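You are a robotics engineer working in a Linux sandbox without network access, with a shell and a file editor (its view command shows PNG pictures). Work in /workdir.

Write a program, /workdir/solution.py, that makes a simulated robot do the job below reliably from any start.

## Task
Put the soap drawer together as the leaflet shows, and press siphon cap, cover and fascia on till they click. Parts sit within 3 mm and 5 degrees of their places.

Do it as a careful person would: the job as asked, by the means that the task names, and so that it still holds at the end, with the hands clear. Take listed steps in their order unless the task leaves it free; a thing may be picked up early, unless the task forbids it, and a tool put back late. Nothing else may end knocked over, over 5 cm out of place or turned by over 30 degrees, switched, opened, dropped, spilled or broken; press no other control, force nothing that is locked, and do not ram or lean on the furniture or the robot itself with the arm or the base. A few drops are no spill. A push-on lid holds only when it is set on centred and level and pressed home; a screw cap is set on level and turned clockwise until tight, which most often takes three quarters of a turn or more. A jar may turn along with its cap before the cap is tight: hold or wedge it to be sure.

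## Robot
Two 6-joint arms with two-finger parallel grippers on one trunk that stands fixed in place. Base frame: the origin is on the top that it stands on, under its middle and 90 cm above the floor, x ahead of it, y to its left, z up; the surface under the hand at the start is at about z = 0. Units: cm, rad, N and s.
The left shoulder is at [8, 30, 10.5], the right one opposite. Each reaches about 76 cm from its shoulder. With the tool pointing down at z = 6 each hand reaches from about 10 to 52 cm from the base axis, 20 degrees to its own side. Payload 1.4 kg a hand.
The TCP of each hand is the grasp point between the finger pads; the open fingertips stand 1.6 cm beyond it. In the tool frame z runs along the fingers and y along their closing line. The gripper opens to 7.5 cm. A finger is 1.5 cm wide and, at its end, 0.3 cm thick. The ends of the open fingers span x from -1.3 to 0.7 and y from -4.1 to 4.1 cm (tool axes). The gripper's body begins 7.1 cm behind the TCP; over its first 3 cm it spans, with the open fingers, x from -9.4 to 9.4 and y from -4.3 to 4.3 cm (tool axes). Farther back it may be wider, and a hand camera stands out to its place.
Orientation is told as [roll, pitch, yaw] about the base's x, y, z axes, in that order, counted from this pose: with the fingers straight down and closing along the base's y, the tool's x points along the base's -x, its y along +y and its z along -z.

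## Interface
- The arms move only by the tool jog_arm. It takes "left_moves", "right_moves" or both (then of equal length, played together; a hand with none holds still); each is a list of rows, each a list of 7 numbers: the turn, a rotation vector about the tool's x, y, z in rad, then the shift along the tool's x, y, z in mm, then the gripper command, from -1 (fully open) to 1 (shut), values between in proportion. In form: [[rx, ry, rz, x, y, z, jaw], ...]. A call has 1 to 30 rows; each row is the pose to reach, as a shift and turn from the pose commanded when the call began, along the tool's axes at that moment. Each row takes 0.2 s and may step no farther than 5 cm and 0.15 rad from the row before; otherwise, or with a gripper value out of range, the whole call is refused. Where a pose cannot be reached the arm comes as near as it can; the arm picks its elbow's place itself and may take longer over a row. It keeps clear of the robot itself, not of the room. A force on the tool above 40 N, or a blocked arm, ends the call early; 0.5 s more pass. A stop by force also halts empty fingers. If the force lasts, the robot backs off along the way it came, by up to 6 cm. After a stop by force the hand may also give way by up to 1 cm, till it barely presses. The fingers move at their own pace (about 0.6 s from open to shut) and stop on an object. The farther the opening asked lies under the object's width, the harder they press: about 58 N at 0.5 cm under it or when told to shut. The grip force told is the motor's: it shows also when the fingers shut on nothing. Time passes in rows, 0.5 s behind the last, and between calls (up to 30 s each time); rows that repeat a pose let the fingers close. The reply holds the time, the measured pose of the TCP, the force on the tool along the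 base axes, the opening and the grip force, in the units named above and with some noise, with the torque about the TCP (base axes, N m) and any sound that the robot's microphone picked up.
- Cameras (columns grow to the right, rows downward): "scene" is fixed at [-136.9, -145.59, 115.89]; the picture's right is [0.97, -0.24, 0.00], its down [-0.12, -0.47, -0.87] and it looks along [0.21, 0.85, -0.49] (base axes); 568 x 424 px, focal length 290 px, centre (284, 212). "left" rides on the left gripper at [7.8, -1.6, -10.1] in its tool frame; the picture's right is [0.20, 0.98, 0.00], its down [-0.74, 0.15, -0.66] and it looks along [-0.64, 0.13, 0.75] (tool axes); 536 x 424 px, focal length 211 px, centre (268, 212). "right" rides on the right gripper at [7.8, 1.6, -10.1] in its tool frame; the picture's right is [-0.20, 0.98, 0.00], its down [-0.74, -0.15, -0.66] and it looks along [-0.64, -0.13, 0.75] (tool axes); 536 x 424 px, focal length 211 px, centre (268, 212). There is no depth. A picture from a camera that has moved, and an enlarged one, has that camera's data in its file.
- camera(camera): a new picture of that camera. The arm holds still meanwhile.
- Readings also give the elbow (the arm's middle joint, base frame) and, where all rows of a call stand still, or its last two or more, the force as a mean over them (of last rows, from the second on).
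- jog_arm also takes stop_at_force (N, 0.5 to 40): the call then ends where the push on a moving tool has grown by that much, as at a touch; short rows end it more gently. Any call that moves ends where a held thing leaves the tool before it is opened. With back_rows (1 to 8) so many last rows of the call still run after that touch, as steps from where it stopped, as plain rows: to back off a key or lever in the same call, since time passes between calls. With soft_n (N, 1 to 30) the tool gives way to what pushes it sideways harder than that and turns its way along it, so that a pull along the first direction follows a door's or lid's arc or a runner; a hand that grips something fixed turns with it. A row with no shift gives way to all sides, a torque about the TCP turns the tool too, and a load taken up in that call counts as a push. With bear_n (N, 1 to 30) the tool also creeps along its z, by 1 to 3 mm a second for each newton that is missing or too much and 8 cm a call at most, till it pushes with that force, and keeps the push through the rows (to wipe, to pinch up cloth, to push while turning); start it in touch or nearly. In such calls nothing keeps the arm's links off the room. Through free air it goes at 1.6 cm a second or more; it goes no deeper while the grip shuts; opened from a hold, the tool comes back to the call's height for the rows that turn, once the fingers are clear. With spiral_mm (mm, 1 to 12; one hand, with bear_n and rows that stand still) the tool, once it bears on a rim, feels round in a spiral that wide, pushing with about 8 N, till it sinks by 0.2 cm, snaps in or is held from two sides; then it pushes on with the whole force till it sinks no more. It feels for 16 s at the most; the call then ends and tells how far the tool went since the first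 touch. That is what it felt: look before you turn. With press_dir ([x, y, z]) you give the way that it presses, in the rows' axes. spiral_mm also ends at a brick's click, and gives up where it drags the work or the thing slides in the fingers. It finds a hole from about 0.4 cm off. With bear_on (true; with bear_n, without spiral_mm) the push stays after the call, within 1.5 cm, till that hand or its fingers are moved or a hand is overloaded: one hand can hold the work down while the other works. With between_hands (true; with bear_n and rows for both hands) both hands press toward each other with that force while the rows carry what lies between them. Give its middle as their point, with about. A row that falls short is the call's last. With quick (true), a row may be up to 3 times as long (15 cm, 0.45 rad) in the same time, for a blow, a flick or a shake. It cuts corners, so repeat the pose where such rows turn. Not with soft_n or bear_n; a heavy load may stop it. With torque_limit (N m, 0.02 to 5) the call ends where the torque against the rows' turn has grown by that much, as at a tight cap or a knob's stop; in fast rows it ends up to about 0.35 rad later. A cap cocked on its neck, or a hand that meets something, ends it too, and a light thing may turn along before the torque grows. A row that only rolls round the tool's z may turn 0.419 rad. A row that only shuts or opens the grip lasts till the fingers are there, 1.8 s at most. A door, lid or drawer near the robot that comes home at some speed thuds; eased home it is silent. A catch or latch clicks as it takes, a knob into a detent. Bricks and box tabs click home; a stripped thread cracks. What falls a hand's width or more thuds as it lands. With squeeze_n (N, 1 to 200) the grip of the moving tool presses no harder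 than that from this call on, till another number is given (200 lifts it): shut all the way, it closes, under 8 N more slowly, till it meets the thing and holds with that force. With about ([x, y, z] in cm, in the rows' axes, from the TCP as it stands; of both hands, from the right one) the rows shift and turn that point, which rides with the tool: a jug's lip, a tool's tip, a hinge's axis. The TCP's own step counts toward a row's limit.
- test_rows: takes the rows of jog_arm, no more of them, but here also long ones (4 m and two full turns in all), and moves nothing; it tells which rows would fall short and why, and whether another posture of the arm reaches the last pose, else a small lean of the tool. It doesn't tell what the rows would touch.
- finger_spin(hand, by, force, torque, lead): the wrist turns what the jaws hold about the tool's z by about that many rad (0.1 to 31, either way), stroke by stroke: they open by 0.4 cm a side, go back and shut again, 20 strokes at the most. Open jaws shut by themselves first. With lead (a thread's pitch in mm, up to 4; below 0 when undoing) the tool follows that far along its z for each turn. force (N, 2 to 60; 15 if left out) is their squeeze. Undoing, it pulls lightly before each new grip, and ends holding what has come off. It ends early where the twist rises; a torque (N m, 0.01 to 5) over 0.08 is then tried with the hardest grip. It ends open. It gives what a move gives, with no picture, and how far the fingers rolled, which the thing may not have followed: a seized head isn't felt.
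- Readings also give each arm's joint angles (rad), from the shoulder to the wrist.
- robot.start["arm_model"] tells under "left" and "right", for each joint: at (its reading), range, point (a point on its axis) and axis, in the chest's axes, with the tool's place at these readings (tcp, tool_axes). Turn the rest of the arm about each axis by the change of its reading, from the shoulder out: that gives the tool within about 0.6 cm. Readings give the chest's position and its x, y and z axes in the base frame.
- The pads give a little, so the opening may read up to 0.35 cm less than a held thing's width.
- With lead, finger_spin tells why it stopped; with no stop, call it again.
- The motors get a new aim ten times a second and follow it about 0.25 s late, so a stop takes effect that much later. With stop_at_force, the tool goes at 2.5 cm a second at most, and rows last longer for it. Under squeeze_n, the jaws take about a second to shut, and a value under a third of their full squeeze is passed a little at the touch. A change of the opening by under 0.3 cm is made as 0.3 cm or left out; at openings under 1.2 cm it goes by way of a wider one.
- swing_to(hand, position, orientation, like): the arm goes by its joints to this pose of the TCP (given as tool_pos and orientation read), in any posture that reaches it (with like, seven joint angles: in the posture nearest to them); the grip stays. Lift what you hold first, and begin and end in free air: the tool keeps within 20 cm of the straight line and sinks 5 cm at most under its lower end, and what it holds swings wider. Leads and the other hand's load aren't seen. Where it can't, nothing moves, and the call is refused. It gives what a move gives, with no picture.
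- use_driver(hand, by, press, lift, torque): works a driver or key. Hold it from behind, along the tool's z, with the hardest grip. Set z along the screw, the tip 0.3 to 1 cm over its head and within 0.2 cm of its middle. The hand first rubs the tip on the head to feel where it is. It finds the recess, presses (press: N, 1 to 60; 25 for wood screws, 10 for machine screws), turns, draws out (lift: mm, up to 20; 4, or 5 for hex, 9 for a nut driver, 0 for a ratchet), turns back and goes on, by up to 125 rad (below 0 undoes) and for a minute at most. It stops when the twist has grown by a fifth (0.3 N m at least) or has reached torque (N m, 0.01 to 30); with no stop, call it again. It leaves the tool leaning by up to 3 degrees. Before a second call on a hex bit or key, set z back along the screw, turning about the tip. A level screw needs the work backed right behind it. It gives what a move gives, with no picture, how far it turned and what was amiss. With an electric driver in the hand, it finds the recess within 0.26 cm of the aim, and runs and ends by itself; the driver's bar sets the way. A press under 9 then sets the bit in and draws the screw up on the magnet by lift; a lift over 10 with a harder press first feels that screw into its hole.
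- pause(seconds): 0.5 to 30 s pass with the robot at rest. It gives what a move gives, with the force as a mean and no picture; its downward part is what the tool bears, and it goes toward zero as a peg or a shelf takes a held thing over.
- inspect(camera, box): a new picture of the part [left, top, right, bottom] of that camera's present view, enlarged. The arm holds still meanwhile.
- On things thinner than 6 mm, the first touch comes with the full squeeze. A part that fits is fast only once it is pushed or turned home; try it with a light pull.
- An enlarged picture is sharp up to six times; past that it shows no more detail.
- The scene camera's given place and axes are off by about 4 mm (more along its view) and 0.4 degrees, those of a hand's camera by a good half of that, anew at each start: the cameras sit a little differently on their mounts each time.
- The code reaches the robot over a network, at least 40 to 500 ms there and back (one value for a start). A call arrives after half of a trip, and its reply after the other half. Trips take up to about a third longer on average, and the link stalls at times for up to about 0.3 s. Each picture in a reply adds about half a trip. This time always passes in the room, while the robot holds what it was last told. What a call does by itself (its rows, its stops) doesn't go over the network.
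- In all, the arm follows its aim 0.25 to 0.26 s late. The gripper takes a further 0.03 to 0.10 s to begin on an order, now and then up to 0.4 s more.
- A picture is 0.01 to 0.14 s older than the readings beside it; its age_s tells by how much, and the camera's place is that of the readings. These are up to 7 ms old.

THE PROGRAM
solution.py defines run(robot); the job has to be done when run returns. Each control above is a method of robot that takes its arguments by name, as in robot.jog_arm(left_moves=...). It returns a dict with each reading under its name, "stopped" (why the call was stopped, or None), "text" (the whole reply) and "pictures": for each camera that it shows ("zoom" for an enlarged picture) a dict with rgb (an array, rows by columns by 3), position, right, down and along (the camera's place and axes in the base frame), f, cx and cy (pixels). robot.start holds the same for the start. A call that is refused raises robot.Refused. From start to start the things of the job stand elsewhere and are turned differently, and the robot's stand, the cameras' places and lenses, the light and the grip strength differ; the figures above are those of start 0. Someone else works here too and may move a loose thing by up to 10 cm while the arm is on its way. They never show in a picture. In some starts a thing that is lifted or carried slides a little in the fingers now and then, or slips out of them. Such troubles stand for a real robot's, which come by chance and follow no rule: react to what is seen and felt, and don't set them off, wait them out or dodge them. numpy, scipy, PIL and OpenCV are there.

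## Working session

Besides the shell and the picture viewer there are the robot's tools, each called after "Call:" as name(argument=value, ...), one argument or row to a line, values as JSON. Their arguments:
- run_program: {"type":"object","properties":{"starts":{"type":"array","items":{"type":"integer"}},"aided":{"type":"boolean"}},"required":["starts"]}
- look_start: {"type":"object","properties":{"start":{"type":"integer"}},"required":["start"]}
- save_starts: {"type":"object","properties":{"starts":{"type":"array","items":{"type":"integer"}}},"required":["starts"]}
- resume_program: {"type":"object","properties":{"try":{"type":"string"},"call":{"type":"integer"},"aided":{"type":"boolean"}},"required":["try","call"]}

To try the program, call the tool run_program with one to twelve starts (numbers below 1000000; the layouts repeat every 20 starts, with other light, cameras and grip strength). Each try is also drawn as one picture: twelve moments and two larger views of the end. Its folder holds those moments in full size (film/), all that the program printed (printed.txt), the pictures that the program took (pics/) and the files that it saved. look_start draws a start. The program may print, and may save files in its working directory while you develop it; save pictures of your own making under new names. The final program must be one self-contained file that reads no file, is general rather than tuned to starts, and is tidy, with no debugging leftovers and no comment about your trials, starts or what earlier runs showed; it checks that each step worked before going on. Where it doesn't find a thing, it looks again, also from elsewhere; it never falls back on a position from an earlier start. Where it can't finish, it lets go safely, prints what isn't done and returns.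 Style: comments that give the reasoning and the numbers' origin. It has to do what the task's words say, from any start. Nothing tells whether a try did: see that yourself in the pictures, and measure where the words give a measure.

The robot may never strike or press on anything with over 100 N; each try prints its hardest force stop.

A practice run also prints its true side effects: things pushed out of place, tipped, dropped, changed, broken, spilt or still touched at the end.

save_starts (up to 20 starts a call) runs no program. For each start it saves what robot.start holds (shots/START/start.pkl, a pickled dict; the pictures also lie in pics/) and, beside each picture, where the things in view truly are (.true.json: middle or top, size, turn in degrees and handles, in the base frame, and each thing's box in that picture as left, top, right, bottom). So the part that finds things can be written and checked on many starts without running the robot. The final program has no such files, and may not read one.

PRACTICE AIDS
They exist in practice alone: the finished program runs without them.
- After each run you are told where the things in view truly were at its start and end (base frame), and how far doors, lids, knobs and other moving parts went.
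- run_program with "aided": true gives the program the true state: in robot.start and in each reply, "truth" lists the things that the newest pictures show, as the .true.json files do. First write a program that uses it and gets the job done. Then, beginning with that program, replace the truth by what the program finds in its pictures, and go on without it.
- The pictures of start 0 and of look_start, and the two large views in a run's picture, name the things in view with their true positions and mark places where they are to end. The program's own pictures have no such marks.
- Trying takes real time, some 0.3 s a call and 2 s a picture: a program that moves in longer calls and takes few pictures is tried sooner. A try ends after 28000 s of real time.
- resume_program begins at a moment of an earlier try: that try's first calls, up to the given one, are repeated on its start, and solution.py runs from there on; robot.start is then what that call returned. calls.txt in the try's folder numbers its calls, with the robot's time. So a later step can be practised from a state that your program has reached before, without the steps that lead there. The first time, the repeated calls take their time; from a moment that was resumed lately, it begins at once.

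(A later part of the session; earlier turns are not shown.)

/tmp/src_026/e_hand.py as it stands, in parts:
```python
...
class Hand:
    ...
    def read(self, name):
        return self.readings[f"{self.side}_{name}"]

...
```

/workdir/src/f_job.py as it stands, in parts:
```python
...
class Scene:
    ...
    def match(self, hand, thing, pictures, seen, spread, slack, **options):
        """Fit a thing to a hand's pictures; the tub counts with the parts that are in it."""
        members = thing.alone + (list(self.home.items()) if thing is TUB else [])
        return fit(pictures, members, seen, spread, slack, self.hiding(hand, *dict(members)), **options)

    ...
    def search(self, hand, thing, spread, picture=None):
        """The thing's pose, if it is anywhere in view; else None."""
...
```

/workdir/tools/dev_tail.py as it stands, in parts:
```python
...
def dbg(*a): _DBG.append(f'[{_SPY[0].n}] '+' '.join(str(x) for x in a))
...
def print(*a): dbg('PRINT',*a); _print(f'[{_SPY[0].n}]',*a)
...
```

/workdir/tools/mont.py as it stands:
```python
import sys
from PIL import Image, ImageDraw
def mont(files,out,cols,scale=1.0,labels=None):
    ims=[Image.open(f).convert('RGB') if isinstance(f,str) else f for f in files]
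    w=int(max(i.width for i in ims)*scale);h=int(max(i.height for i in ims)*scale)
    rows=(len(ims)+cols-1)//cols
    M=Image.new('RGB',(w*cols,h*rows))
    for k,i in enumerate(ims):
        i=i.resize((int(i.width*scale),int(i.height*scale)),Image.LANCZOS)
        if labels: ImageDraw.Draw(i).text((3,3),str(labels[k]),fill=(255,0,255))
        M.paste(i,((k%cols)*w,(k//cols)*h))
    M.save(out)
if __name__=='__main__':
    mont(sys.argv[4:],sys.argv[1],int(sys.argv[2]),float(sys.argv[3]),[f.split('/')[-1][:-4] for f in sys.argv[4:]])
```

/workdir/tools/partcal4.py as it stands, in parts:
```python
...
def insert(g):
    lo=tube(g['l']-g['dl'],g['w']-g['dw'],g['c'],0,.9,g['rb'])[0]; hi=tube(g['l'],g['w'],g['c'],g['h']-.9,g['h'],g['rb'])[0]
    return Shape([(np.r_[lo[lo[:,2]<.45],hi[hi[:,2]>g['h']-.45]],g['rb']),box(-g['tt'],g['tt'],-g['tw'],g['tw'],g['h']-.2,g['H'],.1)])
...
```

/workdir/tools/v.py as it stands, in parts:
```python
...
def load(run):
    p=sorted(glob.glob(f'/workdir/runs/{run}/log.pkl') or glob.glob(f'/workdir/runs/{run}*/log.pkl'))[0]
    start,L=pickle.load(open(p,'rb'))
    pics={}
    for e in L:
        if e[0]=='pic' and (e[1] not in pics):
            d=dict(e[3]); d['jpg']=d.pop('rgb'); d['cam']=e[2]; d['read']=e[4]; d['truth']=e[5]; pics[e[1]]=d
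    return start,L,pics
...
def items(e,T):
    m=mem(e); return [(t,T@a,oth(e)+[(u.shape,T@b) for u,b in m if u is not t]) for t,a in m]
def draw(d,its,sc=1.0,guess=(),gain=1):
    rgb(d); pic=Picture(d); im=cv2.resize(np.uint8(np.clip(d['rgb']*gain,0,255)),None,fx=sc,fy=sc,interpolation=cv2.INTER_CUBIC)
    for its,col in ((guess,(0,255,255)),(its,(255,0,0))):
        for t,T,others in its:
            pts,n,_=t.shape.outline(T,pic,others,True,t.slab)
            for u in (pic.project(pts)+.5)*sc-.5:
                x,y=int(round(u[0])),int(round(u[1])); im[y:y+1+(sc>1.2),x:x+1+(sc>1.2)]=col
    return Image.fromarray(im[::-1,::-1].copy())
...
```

Call:
run_program(
  starts=[83,86,71,72,73,74],
  aided=true,
)

```text
start 83: the program ran to its end; ended at 454 s after 378 calls; force stops 0; side effects: none; picture: runs/037_start83/film.png
truly, at the start (base frame, cm): soap drawer tub middle [28.5, 16.9, 4.1], turned -90.0 degrees; liquid gate middle [24.6, 36.9, 4.3], turned -90.0 degrees; bleach insert middle [30.8, -14.1, 4.2], turned -90.0 degrees; siphon cap middle [34.7, 34.0, 2.9], turned -90.0 degrees; softener cover middle [28.8, -21.6, 2.2], turned -90.0 degrees; drawer fascia middle [30.6, 48.4, 4.6], turned -90.0 degrees; steamer switch middle [50.0, -30.7, 5.6], turned to -0.0 degrees (shut 0.0, open 50.0); steamer lid middle [50.0, -36.7, 15.5], turned to -0.0 degrees (shut 0.0, open 95.0); garment steamer middle [47.2, -40.4, 11.8], turned -90.0 degrees; leaflet middle [54.0, -7.8, 13.7], turned -90.0 degrees; clothes brush middle [26.0, 66.0, 1.8], turned -176.0 degrees; starch trigger middle [40.4, 65.4, 18.1], turned to -0.0 degrees (shut 0.0, open 20.0); starch spray bottle middle [43.9, 66.0, 11.6], turned -170.0 degrees;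 lint roller middle [22.0, -40.0, 2.6], turned -85.0 degrees; green project board middle [28.7, 16.9, 1.1], turned -90.0 degrees; garment steamer cord middle [63.1, -43.5, 3.8]
truly, at the end (base frame, cm): soap drawer tub middle [28.6, 17.0, 4.1], turned -90.0 degrees; liquid gate middle [33.8, 21.4, 5.6], turned -90.0 degrees; bleach insert middle [23.7, 11.8, 5.5], turned -90.0 degrees; softener cover middle [25.8, 16.2, 8.0], turned -90.0 degrees; drawer fascia middle [18.5, 16.9, 5.9], turned -89.0 degrees; lint roller middle [22.0, -40.0, 2.6], turned -85.0 degrees; garment steamer middle [47.2, -40.4, 11.8], turned -90.0 degrees; steamer lid middle [50.0, -36.7, 15.5], turned to -0.0 degrees (shut 0.0, open 95.0); steamer switch middle [50.0, -30.7, 5.6], turned to -0.0 degrees (shut 0.0, open 50.0); clothes brush middle [26.0, 66.0, 1.8], turned -176.0 degrees; starch spray bottle middle [43.9, 66.0, 11.6], turned -170.0 degrees; green project board middle [28.7, 16.9, 1.1], turned -90.0 degrees; iron middle [57.5, 35.0, 7.6], turned -90.0 degrees; leaflet middle [54.0, -7.8, 13.7], turned -90.0 degrees; kitchen scale middle [28.0, -66.0, 0.9], turned -90.0 degrees; garment steamer cord middle [63.1, -43.5, 3.8]
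truly, parts that move: steamer switch turns from 0 (shut) to 50 (open) degrees: -0 at the start, -0 to -0 on the way, -0 at the end; steamer lid turns from 0 (shut) to 95 (open) degrees: -0 at the start, -0 to -0 on the way, -0 at the end; starch trigger turns from 0 (shut) to 20 (open) degrees: -0 at the start, -0 to -0 on the way, -0 at the end; stain remover trigger turns from 0 (shut) to 20 (open) degrees: -0 at the start, -0 to -0 on the way, -0 at the end; iron heat dial turns from 0 (shut) to 270 (open) degrees: 0 at the start, 0 to 0 on the way, 0 at the end; steam button slides from 0 (shut) to 3 (open) mm: -0 at the start, -0 to -0 on the way, -0 at the end
[378] The drawer is together; cap, cover and fascia have clicked.
{'slid': 2, 'lower': 5, 'stage': 3}

start 86: the program ran to its end; ended at 404 s after 343 calls; force stops 0; side effects: none; picture: runs/037_start86/film.png
truly, at the start (base frame, cm): soap drawer tub middle [33.1, 16.5, 4.1], turned -91.0 degrees; liquid gate middle [29.8, 36.6, 4.3], turned -91.0 degrees; bleach insert middle [34.5, -14.5, 4.2], turned -91.0 degrees; siphon cap middle [39.7, 33.4, 2.9], turned -91.0 degrees; softener cover middle [32.3, -22.0, 2.2], turned -91.0 degrees; drawer fascia middle [36.0, 48.0, 4.6], turned -91.0 degrees; green project board middle [33.3, 16.5, 1.1], turned -91.0 degrees; steamer switch middle [55.0, -30.7, 5.6], turned to -0.0 degrees (shut 0.0, open 50.0); garment steamer middle [52.2, -40.4, 11.8], turned -90.0 degrees; steamer lid middle [55.0, -36.7, 15.5], turned to -0.0 degrees (shut 0.0, open 95.0); iron heat dial middle [62.5, 33.5, 7.9], turned to 0.0 degrees (shut 0.0, open 270.0); leaflet middle [59.0, -7.8, 13.7], turned -90.0 degrees; iron middle [62.5,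 35.0, 7.6], turned -90.0 degrees; lint roller middle [27.0, -40.0, 2.6], turned -85.0 degrees; steam button middle [55.0, -45.2, 15.2], slid to -0.0 (shut 0.0, open 0.3); starch trigger middle [45.4, 65.4, 18.1], turned to -0.0 degrees (shut 0.0, open 20.0)
truly, at the end (base frame, cm): soap drawer tub middle [33.1, 16.5, 4.1], turned -91.0 degrees; liquid gate middle [38.4, 20.8, 5.6], turned -91.0 degrees; bleach insert middle [28.1, 11.6, 5.5], turned -91.0 degrees; softener cover middle [30.3, 15.9, 8.0], turned -92.0 degrees; drawer fascia middle [23.1, 16.8, 5.9], turned -92.0 degrees; lint roller middle [27.0, -40.0, 2.6], turned -85.0 degrees; garment steamer middle [52.2, -40.4, 11.8], turned -90.0 degrees; steamer lid middle [55.0, -36.7, 15.5], turned to -0.0 degrees (shut 0.0, open 95.0); steamer switch middle [55.0, -30.7, 5.6], turned to -0.0 degrees (shut 0.0, open 50.0); green project board middle [33.3, 16.5, 1.1], turned -91.0 degrees; starch spray bottle middle [48.9, 66.0, 11.6], turned -170.0 degrees; iron heat dial middle [62.5, 33.5, 7.9], turned to 0.0 degrees (shut 0.0, open 270.0); leaflet middle [59.0, -7.8, 13.7], turned -90.0 degrees; iron middle [62.5, 35.0, 7.6], turned -90.0 degrees; kitchen scale middle [33.0, -66.0, 0.9], turned -90.0 degrees
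truly, parts that move: steamer switch turns from 0 (shut) to 50 (open) degrees: -0 at the start, -0 to -0 on the way, -0 at the end; steamer lid turns from 0 (shut) to 95 (open) degrees: -0 at the start, -0 to -0 on the way, -0 at the end; iron heat dial turns from 0 (shut) to 270 (open) degrees: 0 at the start, 0 to 0 on the way, 0 at the end; steam button slides from 0 (shut) to 3 (open) mm: -0 at the start, -0 to -0 on the way, -0 at the end; starch trigger turns from 0 (shut) to 20 (open) degrees: -0 at the start, -0 to -0 on the way, -0 at the end; stain remover trigger turns from 0 (shut) to 20 (open) degrees: -0 at the start, -0 to -0 on the way, -0 at the end
[343] The drawer is together; cap, cover and fascia have clicked.
{'slid': 2, 'lower': 5, 'stage': 2}

start 71: the program ran to its end; ended at 442 s after 331 calls; force stops 0; side effects: none; picture: runs/037_start71/film.png
truly, at the start (base frame, cm): soap drawer tub middle [34.3, 16.0, 4.1], turned -90.0 degrees; liquid gate middle [30.5, 36.0, 4.3], turned -90.0 degrees; bleach insert middle [36.5, -15.0, 4.2], turned -90.0 degrees; siphon cap middle [40.5, 33.0, 2.9], turned -90.0 degrees; softener cover middle [34.5, -22.5, 2.2], turned -90.0 degrees; drawer fascia middle [36.5, 47.5, 4.6], turned -90.0 degrees; green project board middle [34.5, 16.0, 1.1], turned -90.0 degrees; steamer switch middle [55.0, -30.7, 5.6], turned to -0.0 degrees (shut 0.0, open 50.0); garment steamer middle [52.2, -40.4, 11.8], turned -90.0 degrees; steamer lid middle [55.0, -36.7, 15.5], turned to -0.0 degrees (shut 0.0, open 95.0); iron heat dial middle [62.5, 33.5, 7.9], turned to 0.0 degrees (shut 0.0, open 270.0); leaflet middle [59.0, -7.8, 13.7], turned -90.0 degrees; iron middle [62.5,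 35.0, 7.6], turned -90.0 degrees; lint roller middle [27.0, -40.0, 2.6], turned -85.0 degrees; steam button middle [55.0, -45.2, 15.2], slid to -0.0 (shut 0.0, open 0.3); garment steamer cord middle [68.1, -43.5, 3.8]
truly, at the end (base frame, cm): soap drawer tub middle [34.3, 16.0, 4.1], turned -90.0 degrees; liquid gate middle [39.4, 20.4, 5.6], turned -90.0 degrees; bleach insert middle [29.4, 10.9, 5.5], turned -90.0 degrees; softener cover middle [31.5, 15.3, 8.0], turned -90.0 degrees; drawer fascia middle [24.2, 16.0, 5.9], turned -90.0 degrees; lint roller middle [27.0, -40.0, 2.6], turned -85.0 degrees; clothes brush middle [31.0, 66.0, 1.8], turned -176.0 degrees; garment steamer middle [52.2, -40.4, 11.8], turned -90.0 degrees; steamer lid middle [55.0, -36.7, 15.5], turned to -0.0 degrees (shut 0.0, open 95.0); steamer switch middle [55.0, -30.7, 5.6], turned to -0.0 degrees (shut 0.0, open 50.0); green project board middle [34.5, 16.0, 1.1], turned -90.0 degrees; starch spray bottle middle [48.9, 66.0, 11.6], turned -170.0 degrees; iron middle [62.5, 35.0, 7.6], turned -90.0 degrees; kitchen scale middle [33.0, -66.0, 0.9], turned -90.0 degrees; leaflet middle [59.0, -7.8, 13.7], turned -90.0 degrees
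truly, parts that move: steamer switch turns from 0 (shut) to 50 (open) degrees: -0 at the start, -0 to -0 on the way, -0 at the end; steamer lid turns from 0 (shut) to 95 (open) degrees: -0 at the start, -0 to -0 on the way, -0 at the end; iron heat dial turns from 0 (shut) to 270 (open) degrees: 0 at the start, 0 to 0 on the way, 0 at the end; steam button slides from 0 (shut) to 3 (open) mm: -0 at the start, -0 to -0 on the way, -0 at the end; stain remover trigger turns from 0 (shut) to 20 (open) degrees: -0 at the start, -0 to -0 on the way, -0 at the end; starch trigger turns from 0 (shut) to 20 (open) degrees: -0 at the start, -0 to -0 on the way, -0 at the end
[331] The drawer is together; cap, cover and fascia have clicked.
{'slid': 2, 'lower': 5, 'stage': 2}

start 72: the program ran to its end; ended at 429 s after 338 calls; force stops 0; side effects: none; picture: runs/037_start72/film.png
truly, at the start (base frame, cm): soap drawer tub middle [34.3, 16.0, 4.1], turned -90.0 degrees; liquid gate middle [30.5, 36.0, 4.3], turned -90.0 degrees; bleach insert middle [36.5, -15.0, 4.2], turned -90.0 degrees; siphon cap middle [40.5, 33.0, 2.9], turned -90.0 degrees; softener cover middle [34.5, -22.5, 2.2], turned -90.0 degrees; drawer fascia middle [36.5, 47.5, 4.6], turned -90.0 degrees; green project board middle [34.5, 16.0, 1.1], turned -90.0 degrees; steamer switch middle [55.0, -30.7, 5.6], turned to -0.0 degrees (shut 0.0, open 50.0); garment steamer middle [52.2, -40.4, 11.8], turned -90.0 degrees; steamer lid middle [55.0, -36.7, 15.5], turned to -0.0 degrees (shut 0.0, open 95.0); iron heat dial middle [62.5, 33.5, 7.9], turned to 0.0 degrees (shut 0.0, open 270.0); leaflet middle [59.0, -7.8, 13.7], turned -90.0 degrees; iron middle [62.5,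 35.0, 7.6], turned -90.0 degrees; lint roller middle [27.0, -40.0, 2.6], turned -85.0 degrees; steam button middle [55.0, -45.2, 15.2], slid to -0.0 (shut 0.0, open 0.3); starch spray bottle middle [48.9, 66.0, 11.6], turned -170.0 degrees
truly, at the end (base frame, cm): soap drawer tub middle [34.3, 16.0, 4.1], turned -90.0 degrees; liquid gate middle [39.5, 20.3, 5.6], turned -90.0 degrees; bleach insert middle [29.5, 10.9, 5.5], turned -90.0 degrees; softener cover middle [31.5, 15.3, 8.0], turned -91.0 degrees; drawer fascia middle [24.3, 16.0, 5.9], turned -91.0 degrees; lint roller middle [27.0, -40.0, 2.6], turned -85.0 degrees; clothes brush middle [31.0, 66.0, 1.8], turned -176.0 degrees; garment steamer middle [52.2, -40.4, 11.8], turned -90.0 degrees; steamer lid middle [55.0, -36.7, 15.5], turned to -0.0 degrees (shut 0.0, open 95.0); steamer switch middle [55.0, -30.7, 5.6], turned to -0.0 degrees (shut 0.0, open 50.0); green project board middle [34.5, 16.0, 1.1], turned -90.0 degrees; starch spray bottle middle [48.9, 66.0, 11.6], turned -170.0 degrees; iron middle [62.5, 35.0, 7.6], turned -90.0 degrees; leaflet middle [59.0, -7.8, 13.7], turned -90.0 degrees; kitchen scale middle [33.0, -66.0, 0.9], turned -90.0 degrees
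truly, parts that move: steamer switch turns from 0 (shut) to 50 (open) degrees: -0 at the start, -0 to -0 on the way, -0 at the end; steamer lid turns from 0 (shut) to 95 (open) degrees: -0 at the start, -0 to -0 on the way, -0 at the end; iron heat dial turns from 0 (shut) to 270 (open) degrees: 0 at the start, 0 to 0 on the way, 0 at the end; steam button slides from 0 (shut) to 3 (open) mm: -0 at the start, -0 to -0 on the way, -0 at the end; stain remover trigger turns from 0 (shut) to 20 (open) degrees: -0 at the start, -0 to -0 on the way, -0 at the end; starch trigger turns from 0 (shut) to 20 (open) degrees: -0 at the start, -0 to -0 on the way, -0 at the end
[338] The drawer is together; cap, cover and fascia have clicked.
{'slid': 1, 'lower': 5, 'stage': 2}

start 73: the program ran to its end; ended at 441 s after 321 calls; force stops 0; side effects: none; picture: runs/037_start73/film.png
truly, at the start (base frame, cm): soap drawer tub middle [28.6, 12.1, 4.1], turned -91.0 degrees; liquid gate middle [25.1, 32.1, 4.3], turned -91.0 degrees; bleach insert middle [30.3, -19.0, 4.2], turned -91.0 degrees; siphon cap middle [35.0, 29.0, 2.9], turned -91.0 degrees; softener cover middle [28.2, -26.4, 2.2], turned -91.0 degrees; drawer fascia middle [31.2, 43.5, 4.6], turned -91.0 degrees; steamer switch middle [50.0, -35.7, 5.6], turned to -0.0 degrees (shut 0.0, open 50.0); steamer lid middle [50.0, -41.7, 15.5], turned to -0.0 degrees (shut 0.0, open 95.0); garment steamer middle [47.2, -45.4, 11.8], turned -90.0 degrees; iron heat dial middle [57.5, 28.5, 7.9], turned to 0.0 degrees (shut 0.0, open 270.0); iron middle [57.5, 30.0, 7.6], turned -90.0 degrees; leaflet middle [54.0, -12.8, 13.7], turned -90.0 degrees; green project board middle [28.8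, 12.0, 1.1], turned -91.0 degrees; lint roller middle [22.0, -45.0, 2.6], turned -85.0 degrees; starch spray bottle middle [43.9, 61.0, 11.6], turned -170.0 degrees; garment steamer plug middle [67.8, -50.0, 17.2], turned -90.0 degrees
truly, at the end (base frame, cm): soap drawer tub middle [28.6, 12.1, 4.1], turned -91.0 degrees; liquid gate middle [33.8, 16.4, 5.6], turned -91.0 degrees; bleach insert middle [23.6, 7.1, 5.5], turned -90.0 degrees; softener cover middle [25.8, 11.4, 8.0], turned -91.0 degrees; drawer fascia middle [18.6, 12.2, 5.9], turned -91.0 degrees; lint roller middle [22.0, -45.0, 2.6], turned -85.0 degrees; garment steamer middle [47.2, -45.4, 11.8], turned -90.0 degrees; steamer switch middle [50.0, -35.7, 5.6], turned to -0.0 degrees (shut 0.0, open 50.0); steamer lid middle [50.0, -41.7, 15.5], turned to -0.0 degrees (shut 0.0, open 95.0); clothes brush middle [26.0, 61.0, 1.8], turned -176.0 degrees; green project board middle [28.8, 12.0, 1.1], turned -91.0 degrees; starch spray bottle middle [43.9, 61.0, 11.6], turned -170.0 degrees; steam button middle [50.0, -50.2, 15.2], slid to -0.0 (shut 0.0, open 0.3); leaflet middle [54.0, -12.8, 13.7], turned -90.0 degrees; iron middle [57.5, 30.0, 7.6], turned -90.0 degrees; kitchen scale middle [28.0, -71.0, 0.9], turned -90.0 degrees
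truly, parts that move: steamer switch turns from 0 (shut) to 50 (open) degrees: -0 at the start, -0 to -0 on the way, -0 at the end; steamer lid turns from 0 (shut) to 95 (open) degrees: -0 at the start, -0 to -0 on the way, -0 at the end; iron heat dial turns from 0 (shut) to 270 (open) degrees: 0 at the start, 0 to 0 on the way, 0 at the end; stain remover trigger turns from 0 (shut) to 20 (open) degrees: -0 at the start, -0 to -0 on the way, -0 at the end; steam button slides from 0 (shut) to 3 (open) mm: -0 at the start, -0 to -0 on the way, -0 at the end; starch trigger turns from 0 (shut) to 20 (open) degrees: -0 at the start, -0 to -0 on the way, -0 at the end
[321] The drawer is together; cap, cover and fascia have clicked.
{'slid': 0, 'lower': 5, 'stage': 1}

start 74: the program ran to its end; ended at 449 s after 349 calls; force stops 0; side effects: none; picture: runs/037_start74/film.png
truly, at the start (base frame, cm): soap drawer tub middle [30.9, 16.3, 4.1], turned -90.0 degrees; bleach insert middle [32.9, -14.7, 4.2], turned -90.0 degrees; siphon cap middle [37.2, 33.2, 2.9], turned -90.0 degrees; softener cover middle [30.9, -22.2, 2.2], turned -90.0 degrees; drawer fascia middle [33.3, 47.8, 4.6], turned -90.0 degrees; green project board middle [31.1, 16.3, 1.1], turned -90.0 degrees; steamer switch middle [55.0, -30.7, 5.6], turned to -0.0 degrees (shut 0.0, open 50.0); garment steamer middle [52.2, -40.4, 11.8], turned -90.0 degrees; steamer lid middle [55.0, -36.7, 15.5], turned to -0.0 degrees (shut 0.0, open 95.0); iron heat dial middle [62.5, 33.5, 7.9], turned to 0.0 degrees (shut 0.0, open 270.0); leaflet middle [58.6, -8.3, 13.7], turned -91.0 degrees; iron middle [62.5, 35.0, 7.6], turned -90.0 degrees; lint roller middle [27.0,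 -40.0, 2.6], turned -85.0 degrees; steam button middle [55.0, -45.2, 15.2], slid to -0.0 (shut 0.0, open 0.3); garment steamer cord middle [68.1, -43.5, 3.8]; starch spray bottle middle [48.9, 66.0, 11.6], turned -170.0 degrees
truly, at the end (base frame, cm): soap drawer tub middle [31.0, 16.3, 4.1], turned -90.0 degrees; liquid gate middle [36.2, 20.7, 5.6], turned -90.0 degrees; bleach insert middle [26.0, 11.3, 5.5], turned -90.0 degrees; softener cover middle [28.2, 15.6, 8.0], turned -90.0 degrees; drawer fascia middle [20.9, 16.4, 5.9], turned -91.0 degrees; lint roller middle [27.0, -40.0, 2.6], turned -85.0 degrees; garment steamer middle [52.2, -40.4, 11.8], turned -90.0 degrees; green project board middle [31.1, 16.3, 1.1], turned -90.0 degrees; steamer lid middle [55.0, -36.7, 15.5], turned to -0.0 degrees (shut 0.0, open 95.0); steamer switch middle [55.0, -30.7, 5.6], turned to -0.0 degrees (shut 0.0, open 50.0); starch spray bottle middle [48.9, 66.0, 11.6], turned -170.0 degrees; leaflet middle [58.6, -8.3, 13.7], turned -91.0 degrees; iron middle [62.5, 35.0, 7.6], turned -90.0 degrees; kitchen scale middle [33.0, -66.0, 0.9], turned -90.0 degrees
truly, parts that move: steamer switch turns from 0 (shut) to 50 (open) degrees: -0 at the start, -0 to -0 on the way, -0 at the end; steamer lid turns from 0 (shut) to 95 (open) degrees: -0 at the start, -0 to -0 on the way, -0 at the end; iron heat dial turns from 0 (shut) to 270 (open) degrees: 0 at the start, 0 to 0 on the way, 0 at the end; steam button slides from 0 (shut) to 3 (open) mm: -0 at the start, -0 to -0 on the way, -0 at the end; stain remover trigger turns from 0 (shut) to 20 (open) degrees: -0 at the start, -0 to -0 on the way, -0 at the end
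[349] The drawer is together; cap, cover and fascia have clicked.
{'slid': 0, 'lower': 5, 'stage': 3}
```

```bash
cd /workdir && cat > tools/weak.py <<'EOF'
import sys,re,glob,collections,numpy as np
for d in sorted(glob.glob(f'/workdir/runs/{sys.argv[1]}*/dbg.txt')):
    L=open(d).read().split('\n'); out=[]; sh=collections.defaultdict(list); pk=collections.defaultdict(list)
    for l in L:
        m=re.match(r'\[(\d+)\] +fit ([a-z ]+) \[(\d+)[^\]]*\] f=\d+ slack ([\d.]+) share ([-\d.]+) n (\d+)',l)
        if m:
            k=m.group(2).split()[-1]
            if m.group(4)=='0.3': sh[k].append(float(m.group(5)))
            if m.group(4)=='0.7': pk[k].append(float(m.group(5)))
        if 'SLID' in l or 'GRIP' in l and max(abs(float(v)) for v in re.search(r'plan \[(.*?)\]',l).group(1).split()[:3])>0.3: out.append('   '+l[:170])
    print(d.split('/')[-2],'feel',{k:(round(min(v),2),round(float(np.median(v)),2)) for k,v in sh.items()},'\n   track',{k:(round(min(v),2),round(float(np.median(v)),2)) for k,v in pk.items()})
    print('\n'.join(out))
EOF
python3 tools/weak.py 037; cat tools/audit.py | head -n 40
```

```text
037_start71 feel {'cap': (0.91, 0.98), 'cover': (0.86, 0.9), 'gate': (0.57, 0.79), 'insert': (0.6, 0.95), 'fascia': (0.78, 0.89)} 
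   track {'tub': (0.05, 0.9), 'cap': (0.79, 0.98), 'cover': (0.11, 0.88), 'gate': (0.85, 0.89), 'insert': (0.02, 0.94), 'fascia': (0.85, 0.93)}
   [193] SLID liquid gate [-0.    0.12  0.25  0.02 -0.    0.  ] true [39.4, 20.4, 5.6] y0 t1 est [38.3  19.74  5.87]
   [266] SLID bleach insert [ 0.   -0.13 -0.09 -0.01 -0.    0.  ] true [29.4, 10.9, 5.6] y0 t0 est [28.33 10.21  5.64]
037_start72 feel {'cap': (0.94, 0.98), 'cover': (0.87, 0.9), 'gate': (0.72, 0.84), 'insert': (0.79, 0.83), 'fascia': (0.63, 0.94)} 
   track {'tub': (0.27, 0.89), 'cap': (0.84, 0.98), 'cover': (0.27, 0.86), 'gate': (0.78, 0.85), 'insert': (0.84, 0.96), 'fascia': (0.85, 0.93)}
   [241] GRIP bleach insert 0.29 held vs plan [ 0.12 -0.17 -0.49 -0.01 -0.01  0.  ] [31.8, -1.8, 6.6] y-45 t0
   [293] SLID drawer fascia [-0.    0.04 -0.52  0.04 -0.    0.  ] true [24.0, 16.1, 12.4] y0 t1 est [23.29 16.32 12.14]
037_start73 feel {'cap': (0.76, 0.94), 'cover': (0.84, 0.89), 'gate': (0.17, 0.84), 'insert': (0.85, 0.94), 'fascia': (0.43, 0.56)} 
   track {'tub': (0.15, 0.89), 'cap': (0.82, 0.98), 'cover': (0.2, 0.84), 'gate': (0.84, 0.88), 'insert': (0.96, 0.96), 'fascia': (0.74, 0.82)}

037_start74 feel {'cap': (0.94, 0.98), 'cover': (0.84, 0.9), 'gate': (0.76, 0.86), 'insert': (0.87, 0.95), 'fascia': (0.69, 0.76)} 
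   track {'tub': (0.6, 0.89), 'cap': (0.81, 0.98), 'cover': (0.26, 0.78), 'gate': (0.84, 0.86), 'insert': (0.02, 0.95), 'fascia': (0.7, 0.79)}
   [281] GRIP drawer fascia 2.16 held vs plan [ 0.1  -0.3   0.38 -0.   -0.01  0.  ] [32.9, 47.7, 6.4] y0 t1
037_start83 feel {'cap': (0.9, 0.97), 'cover': (0.88, 0.89), 'gate': (0.38, 0.8), 'insert': (0.81, 0.92), 'fascia': (0.47, 0.53)} 
   track {'tub': (0.65, 0.89), 'cap': (0.82, 0.98), 'cover': (0.24, 0.82), 'gate': (0.79, 0.81), 'insert': (0.88, 0.91), 'fascia': (0.64, 0.85)}
   [218] SLID liquid gate [ 0.   -0.18 -0.11  0.01 -0.   -0.  ] true [33.7, 21.3, 5.6] y0 t1 est [32.77 21.2   5.46]
   [312] SLID drawer fascia [-0.    0.24 -2.83  0.03  0.   -0.  ] true [26.9, 40.6, 4.7] y22 t3 est [25.85 40.42  4.43]
037_start86 feel {'cap': (0.9, 0.98), 'cover': (0.85, 0.9), 'gate': (0.2, 0.78), 'insert': (0.66, 0.82), 'fascia': (0.8, 0.84)} 
   track {'tub': (0.1, 0.89), 'cap': (0.71, 0.98), 'cover': (0.19, 0.81), 'gate': (0.8, 0.85), 'insert': (0.01, 0.91), 'fascia': (0.9, 0.93)}
   [200] SLID liquid gate [-0.   -0.15  0.11  0.   -0.   -0.  ] true [38.4, 20.8, 5.6] y-1 t1 est [38.47 21.4   5.75]
   [272] SLID bleach insert [-0.   -0.06  0.16 -0.01  0.   -0.  ] true [28.0, 11.6, 5.5] y-2 t0 est [28.25 12.12  5.46]
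import sys,os; sys.path.insert(0,'/workdir/tools')
from v import *
for run in sorted(r for r in os.listdir('/workdir/runs') if r.startswith(sys.argv[1])):
    start,L,pics=load(run); last=None; jumps=[]; cap=None; F=0; snaps=0
    for e in L:
        if e[0]=='call':
            F=max(F,*[np.linalg.norm(e[4][s+'_contact_force']) for s in('left','right')]); snaps+='snap' in str(e[4].get('heard'))
    for i,d in pics.items():
        t=truth(pics,i,'tub'); c=truth(pics,i,'siphon')
        if t:
            if last is not None and np.linalg.norm(np.subtract(t[0],last[0]))>0.5:
                r=d['read']; jumps.append((i,np.subtract(t[0],last[0]).round(1)[:2].tolist(),'hands z',r['left_tool_pos'][2],r['right_tool_pos'][2]))
            last=t
            if c: cap=(np.subtract(c[0],t[0])[:2].round(1).tolist(),c[0][2],c[2])
    print(run,'cap',cap,'snaps',snaps,'Fmax',round(F),'tub jumps',jumps)
```

```bash
cd /workdir && python3 tools/audit.py 037; for r in 71 72 73 74 83 86; do echo $r $(grep -E "fit softener cover.*slack (0.7|2.0|0.5)|(GRIP|PLAN) soft" runs/037_start$r/dbg.txt | sed -E 's/\[([0-9]+)\] +fit.*slack ([0-9.]+) share ([-0-9.]+) n ([0-9]+).*/\1:\3/; s/\[([0-9]+)\] (GRIP|PLAN).*/\2/'); done; grep -E "OFF drawer" runs/037_start73/dbg.txt | cut -c1-170; grep -E "OFF drawer" runs/037_start83/dbg.txt | cut -c1-170
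```

```text
037_start71 cap ([0.5, -0.7], 4.6, 0) snaps 3 Fmax 9 tub jumps []
037_start72 cap ([0.5, -0.7], 4.5, 0) snaps 3 Fmax 9 tub jumps []
037_start73 cap ([0.5, -0.7], 4.6, 0) snaps 3 Fmax 9 tub jumps []
037_start74 cap ([0.5, -0.7], 4.7, 0) snaps 3 Fmax 9 tub jumps []
037_start83 cap ([0.5, -0.7], 4.6, 0) snaps 3 Fmax 8 tub jumps []
037_start86 cap ([0.5, -0.7], 4.6, 0) snaps 3 Fmax 8 tub jumps []
71 33:0.29 34:0.31 39:0.95 PLAN 92:0.88 94:0.80 96:0.87 98:0.83 GRIP PLAN 113:0.11 113:0.91 115:0.89 117:0.88 119:0.89 GRIP
72 33:0.29 34:0.34 39:0.96 PLAN 92:0.88 94:0.85 96:0.79 98:0.77 GRIP PLAN 113:0.27 113:0.91 115:0.88 117:0.88 119:0.89 GRIP
73 38:0.90 PLAN 90:0.84 92:0.82 94:0.66 94:0.68 96:0.85 GRIP PLAN 112:0.20 112:0.91 114:0.90 116:0.89 118:0.89 GRIP
74 39:0.83 PLAN 87:0.79 89:0.77 91:0.71 93:0.70 GRIP PLAN 109:0.26 109:0.91 111:0.90 113:0.90 115:0.89 GRIP
83 41:0.95 PLAN 114:0.72 116:0.80 118:0.82 GRIP PLAN 135:0.24 135:0.92 137:0.90 139:0.89 141:0.89 GRIP
86 38:0.88 PLAN 98:0.87 100:0.76 102:0.61 102:0.61 104:0.72 GRIP PLAN 120:0.19 120:0.91 122:0.89 124:0.88 126:0.89 GRIP
[277] OFF drawer fascia mm [-16.73   5.36  87.44] deg [ 0.32 -1.1   2.44] F [-0.8, 0.2, -0.7] true [16.8, 12.7, 14.9] y2 t2 [28.6, 12.1, 4.1] y-1 t0
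[280] OFF drawer fascia mm [-5.07  0.04 66.29] deg [ 0.08 -0.06  0.3 ] F [-0.8, 0.3, -0.7] true [18.1, 12.2, 12.8] y0 t1 [28.6, 12.1, 4.1] y-1 t0
[283] OFF drawer fascia mm [-4.13 -0.11 59.44] deg [ 0.21 -0.03 -0.15] F [-0.7, -2.2, 1.9] true [18.2, 12.2, 12.1] y-1 t1 [28.6, 12.1, 4.1] y-1 t0
[286] OFF drawer fascia mm [-3.05 -0.45 45.84] deg [ 0.24  0.01 -0.1 ] F [-0.3, -0.3, 0.1] true [18.3, 12.1, 10.8] y-1 t1 [28.6, 12.1, 4.1] y-1 t0
[289] OFF drawer fascia mm [-1.03  0.47 39.79] deg [ 0.31 -0.06 -0.11] F [-0.5, 0.4, -0.3] true [18.5, 12.2, 10.1] y-1 t1 [28.6, 12.1, 4.1] y-1 t0
[292] OFF drawer fascia mm [-0.31 -0.31 39.2 ] deg [ 0.22 -0.11 -0.15] F [-0.3, -0.1, -0.7] true [18.6, 12.2, 10.1] y-1 t1 [28.6, 12.1, 4.1] y-1 t0
[297] OFF drawer fascia mm [-0.22  0.68 32.05] deg [ 0.23  0.06 -0.17] F [0.2, 0.2, 0.3] true [18.6, 12.3, 9.4] y-1 t1 [28.6, 12.1, 4.1] y-1 t0
[300] OFF drawer fascia mm [ 0.21 -0.04 14.11] deg [ 0.12  0.   -0.16] F [-0.7, 1.1, -0.2] true [18.6, 12.2, 7.5] y-1 t1 [28.6, 12.1, 4.1] y-1 t0
[303] OFF drawer fascia mm [ 0.18  0.03 13.7 ] deg [ 0.18  0.05 -0.18] F [1.4, -0.2, -0.3] true [18.6, 12.2, 7.5] y-1 t1 [28.6, 12.1, 4.1] y-1 t0
[306] OFF drawer fascia mm [ 0.22  0.04 13.62] deg [ 0.17  0.07 -0.18] F [1.3, -0.9, 5.2] true [18.6, 12.2, 7.5] y-1 t1 [28.6, 12.1, 4.1] y-1 t0
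[334] OFF drawer fascia mm [-0.88  0.51 89.9 ] deg [ 0.19 -0.79 -0.45] F [0.5, 0.1, -0.3] true [18.5, 16.9, 14.9] y0 t1 [28.5, 16.9, 4.1] y0 t0
[337] OFF drawer fascia mm [-4.85  0.55 64.57] deg [ 0.45  0.52 -0.19] F [0.3, -1.2, -0.3] true [18.1, 16.9, 12.3] y0 t1 [28.5, 16.9, 4.1] y0 t0
[340] OFF drawer fascia mm [-4.52  0.33 59.13] deg [0.15 0.26 0.04] F [1.0, 0.6, -0.7] true [18.2, 16.9, 11.8] y0 t1 [28.5, 16.9, 4.1] y0 t0
[343] OFF drawer fascia mm [-2.49 -1.14 46.22] deg [-0.09  0.11  0.24] F [-0.7, -0.1, -0.7] true [18.3, 16.7, 10.5] y1 t1 [28.5, 16.9, 4.1] y0 t0
[346] OFF drawer fascia mm [-1.13 -0.13 39.77] deg [-0.17 -0.04  0.25] F [-0.1, -1.1, -0.9] true [18.5, 16.9, 9.8] y1 t1 [28.5, 16.9, 4.1] y0 t0
[349] OFF drawer fascia mm [-0.17  0.73 39.41] deg [-0.03  0.2   0.28] F [-0.9, -0.4, -0.3] true [18.6, 16.9, 9.8] y1 t1 [28.5, 16.9, 4.1] y0 t0
[354] OFF drawer fascia mm [-0.51  0.44 31.58] deg [0.06 0.36 0.22] F [-1.0, -0.1, -0.1] true [18.6, 16.9, 9.0] y1 t1 [28.5, 16.9, 4.1] y0 t0
[357] OFF drawer fascia mm [-0.57 -0.21 16.49] deg [0.04 0.51 0.11] F [-0.1, -0.9, 3.5] true [18.6, 16.8, 7.5] y1 t1 [28.5, 16.9, 4.1] y0 t0
[360] OFF drawer fascia mm [-1.51  0.92 16.47] deg [0.42 1.05 0.11] F [-0.9, 0.2, 1.1] true [18.5, 16.9, 7.5] y0 t1 [28.5, 17.0, 4.1] y0 t0
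[363] OFF drawer fascia mm [-1.46  0.93 16.35] deg [0.45 1.07 0.12] F [-2.1, -0.2, 4.0] true [18.5, 16.9, 7.5] y1 t1 [28.5, 17.0, 4.1] y0 t0
```

```bash
cd /workdir && python3 - <<'EOF'
import sys; sys.path.insert(0,'/workdir/tools')
from v import *
ims=[];lab=[]
for run,ids in (('037_start73',(288,94,99)),('037_start83',(312,345)),('037_start86',(102,))):
    start,L,pics=load(run)
    for i in ids:
        if i not in pics: i=min(pics,key=lambda k:abs(k-i))
        es=[e for e in L if e[0]=='fit' and e[1]==[i]]
        ims.append(draw(pics[i],items(es[-1],es[-1][9][0]) if es else [],1.0)); lab.append(f'{run[-2:]}:{i}')
mont(ims,'/workdir/view/a.png',3,1.0,lab)
EOF
```

```text
(no output)
```

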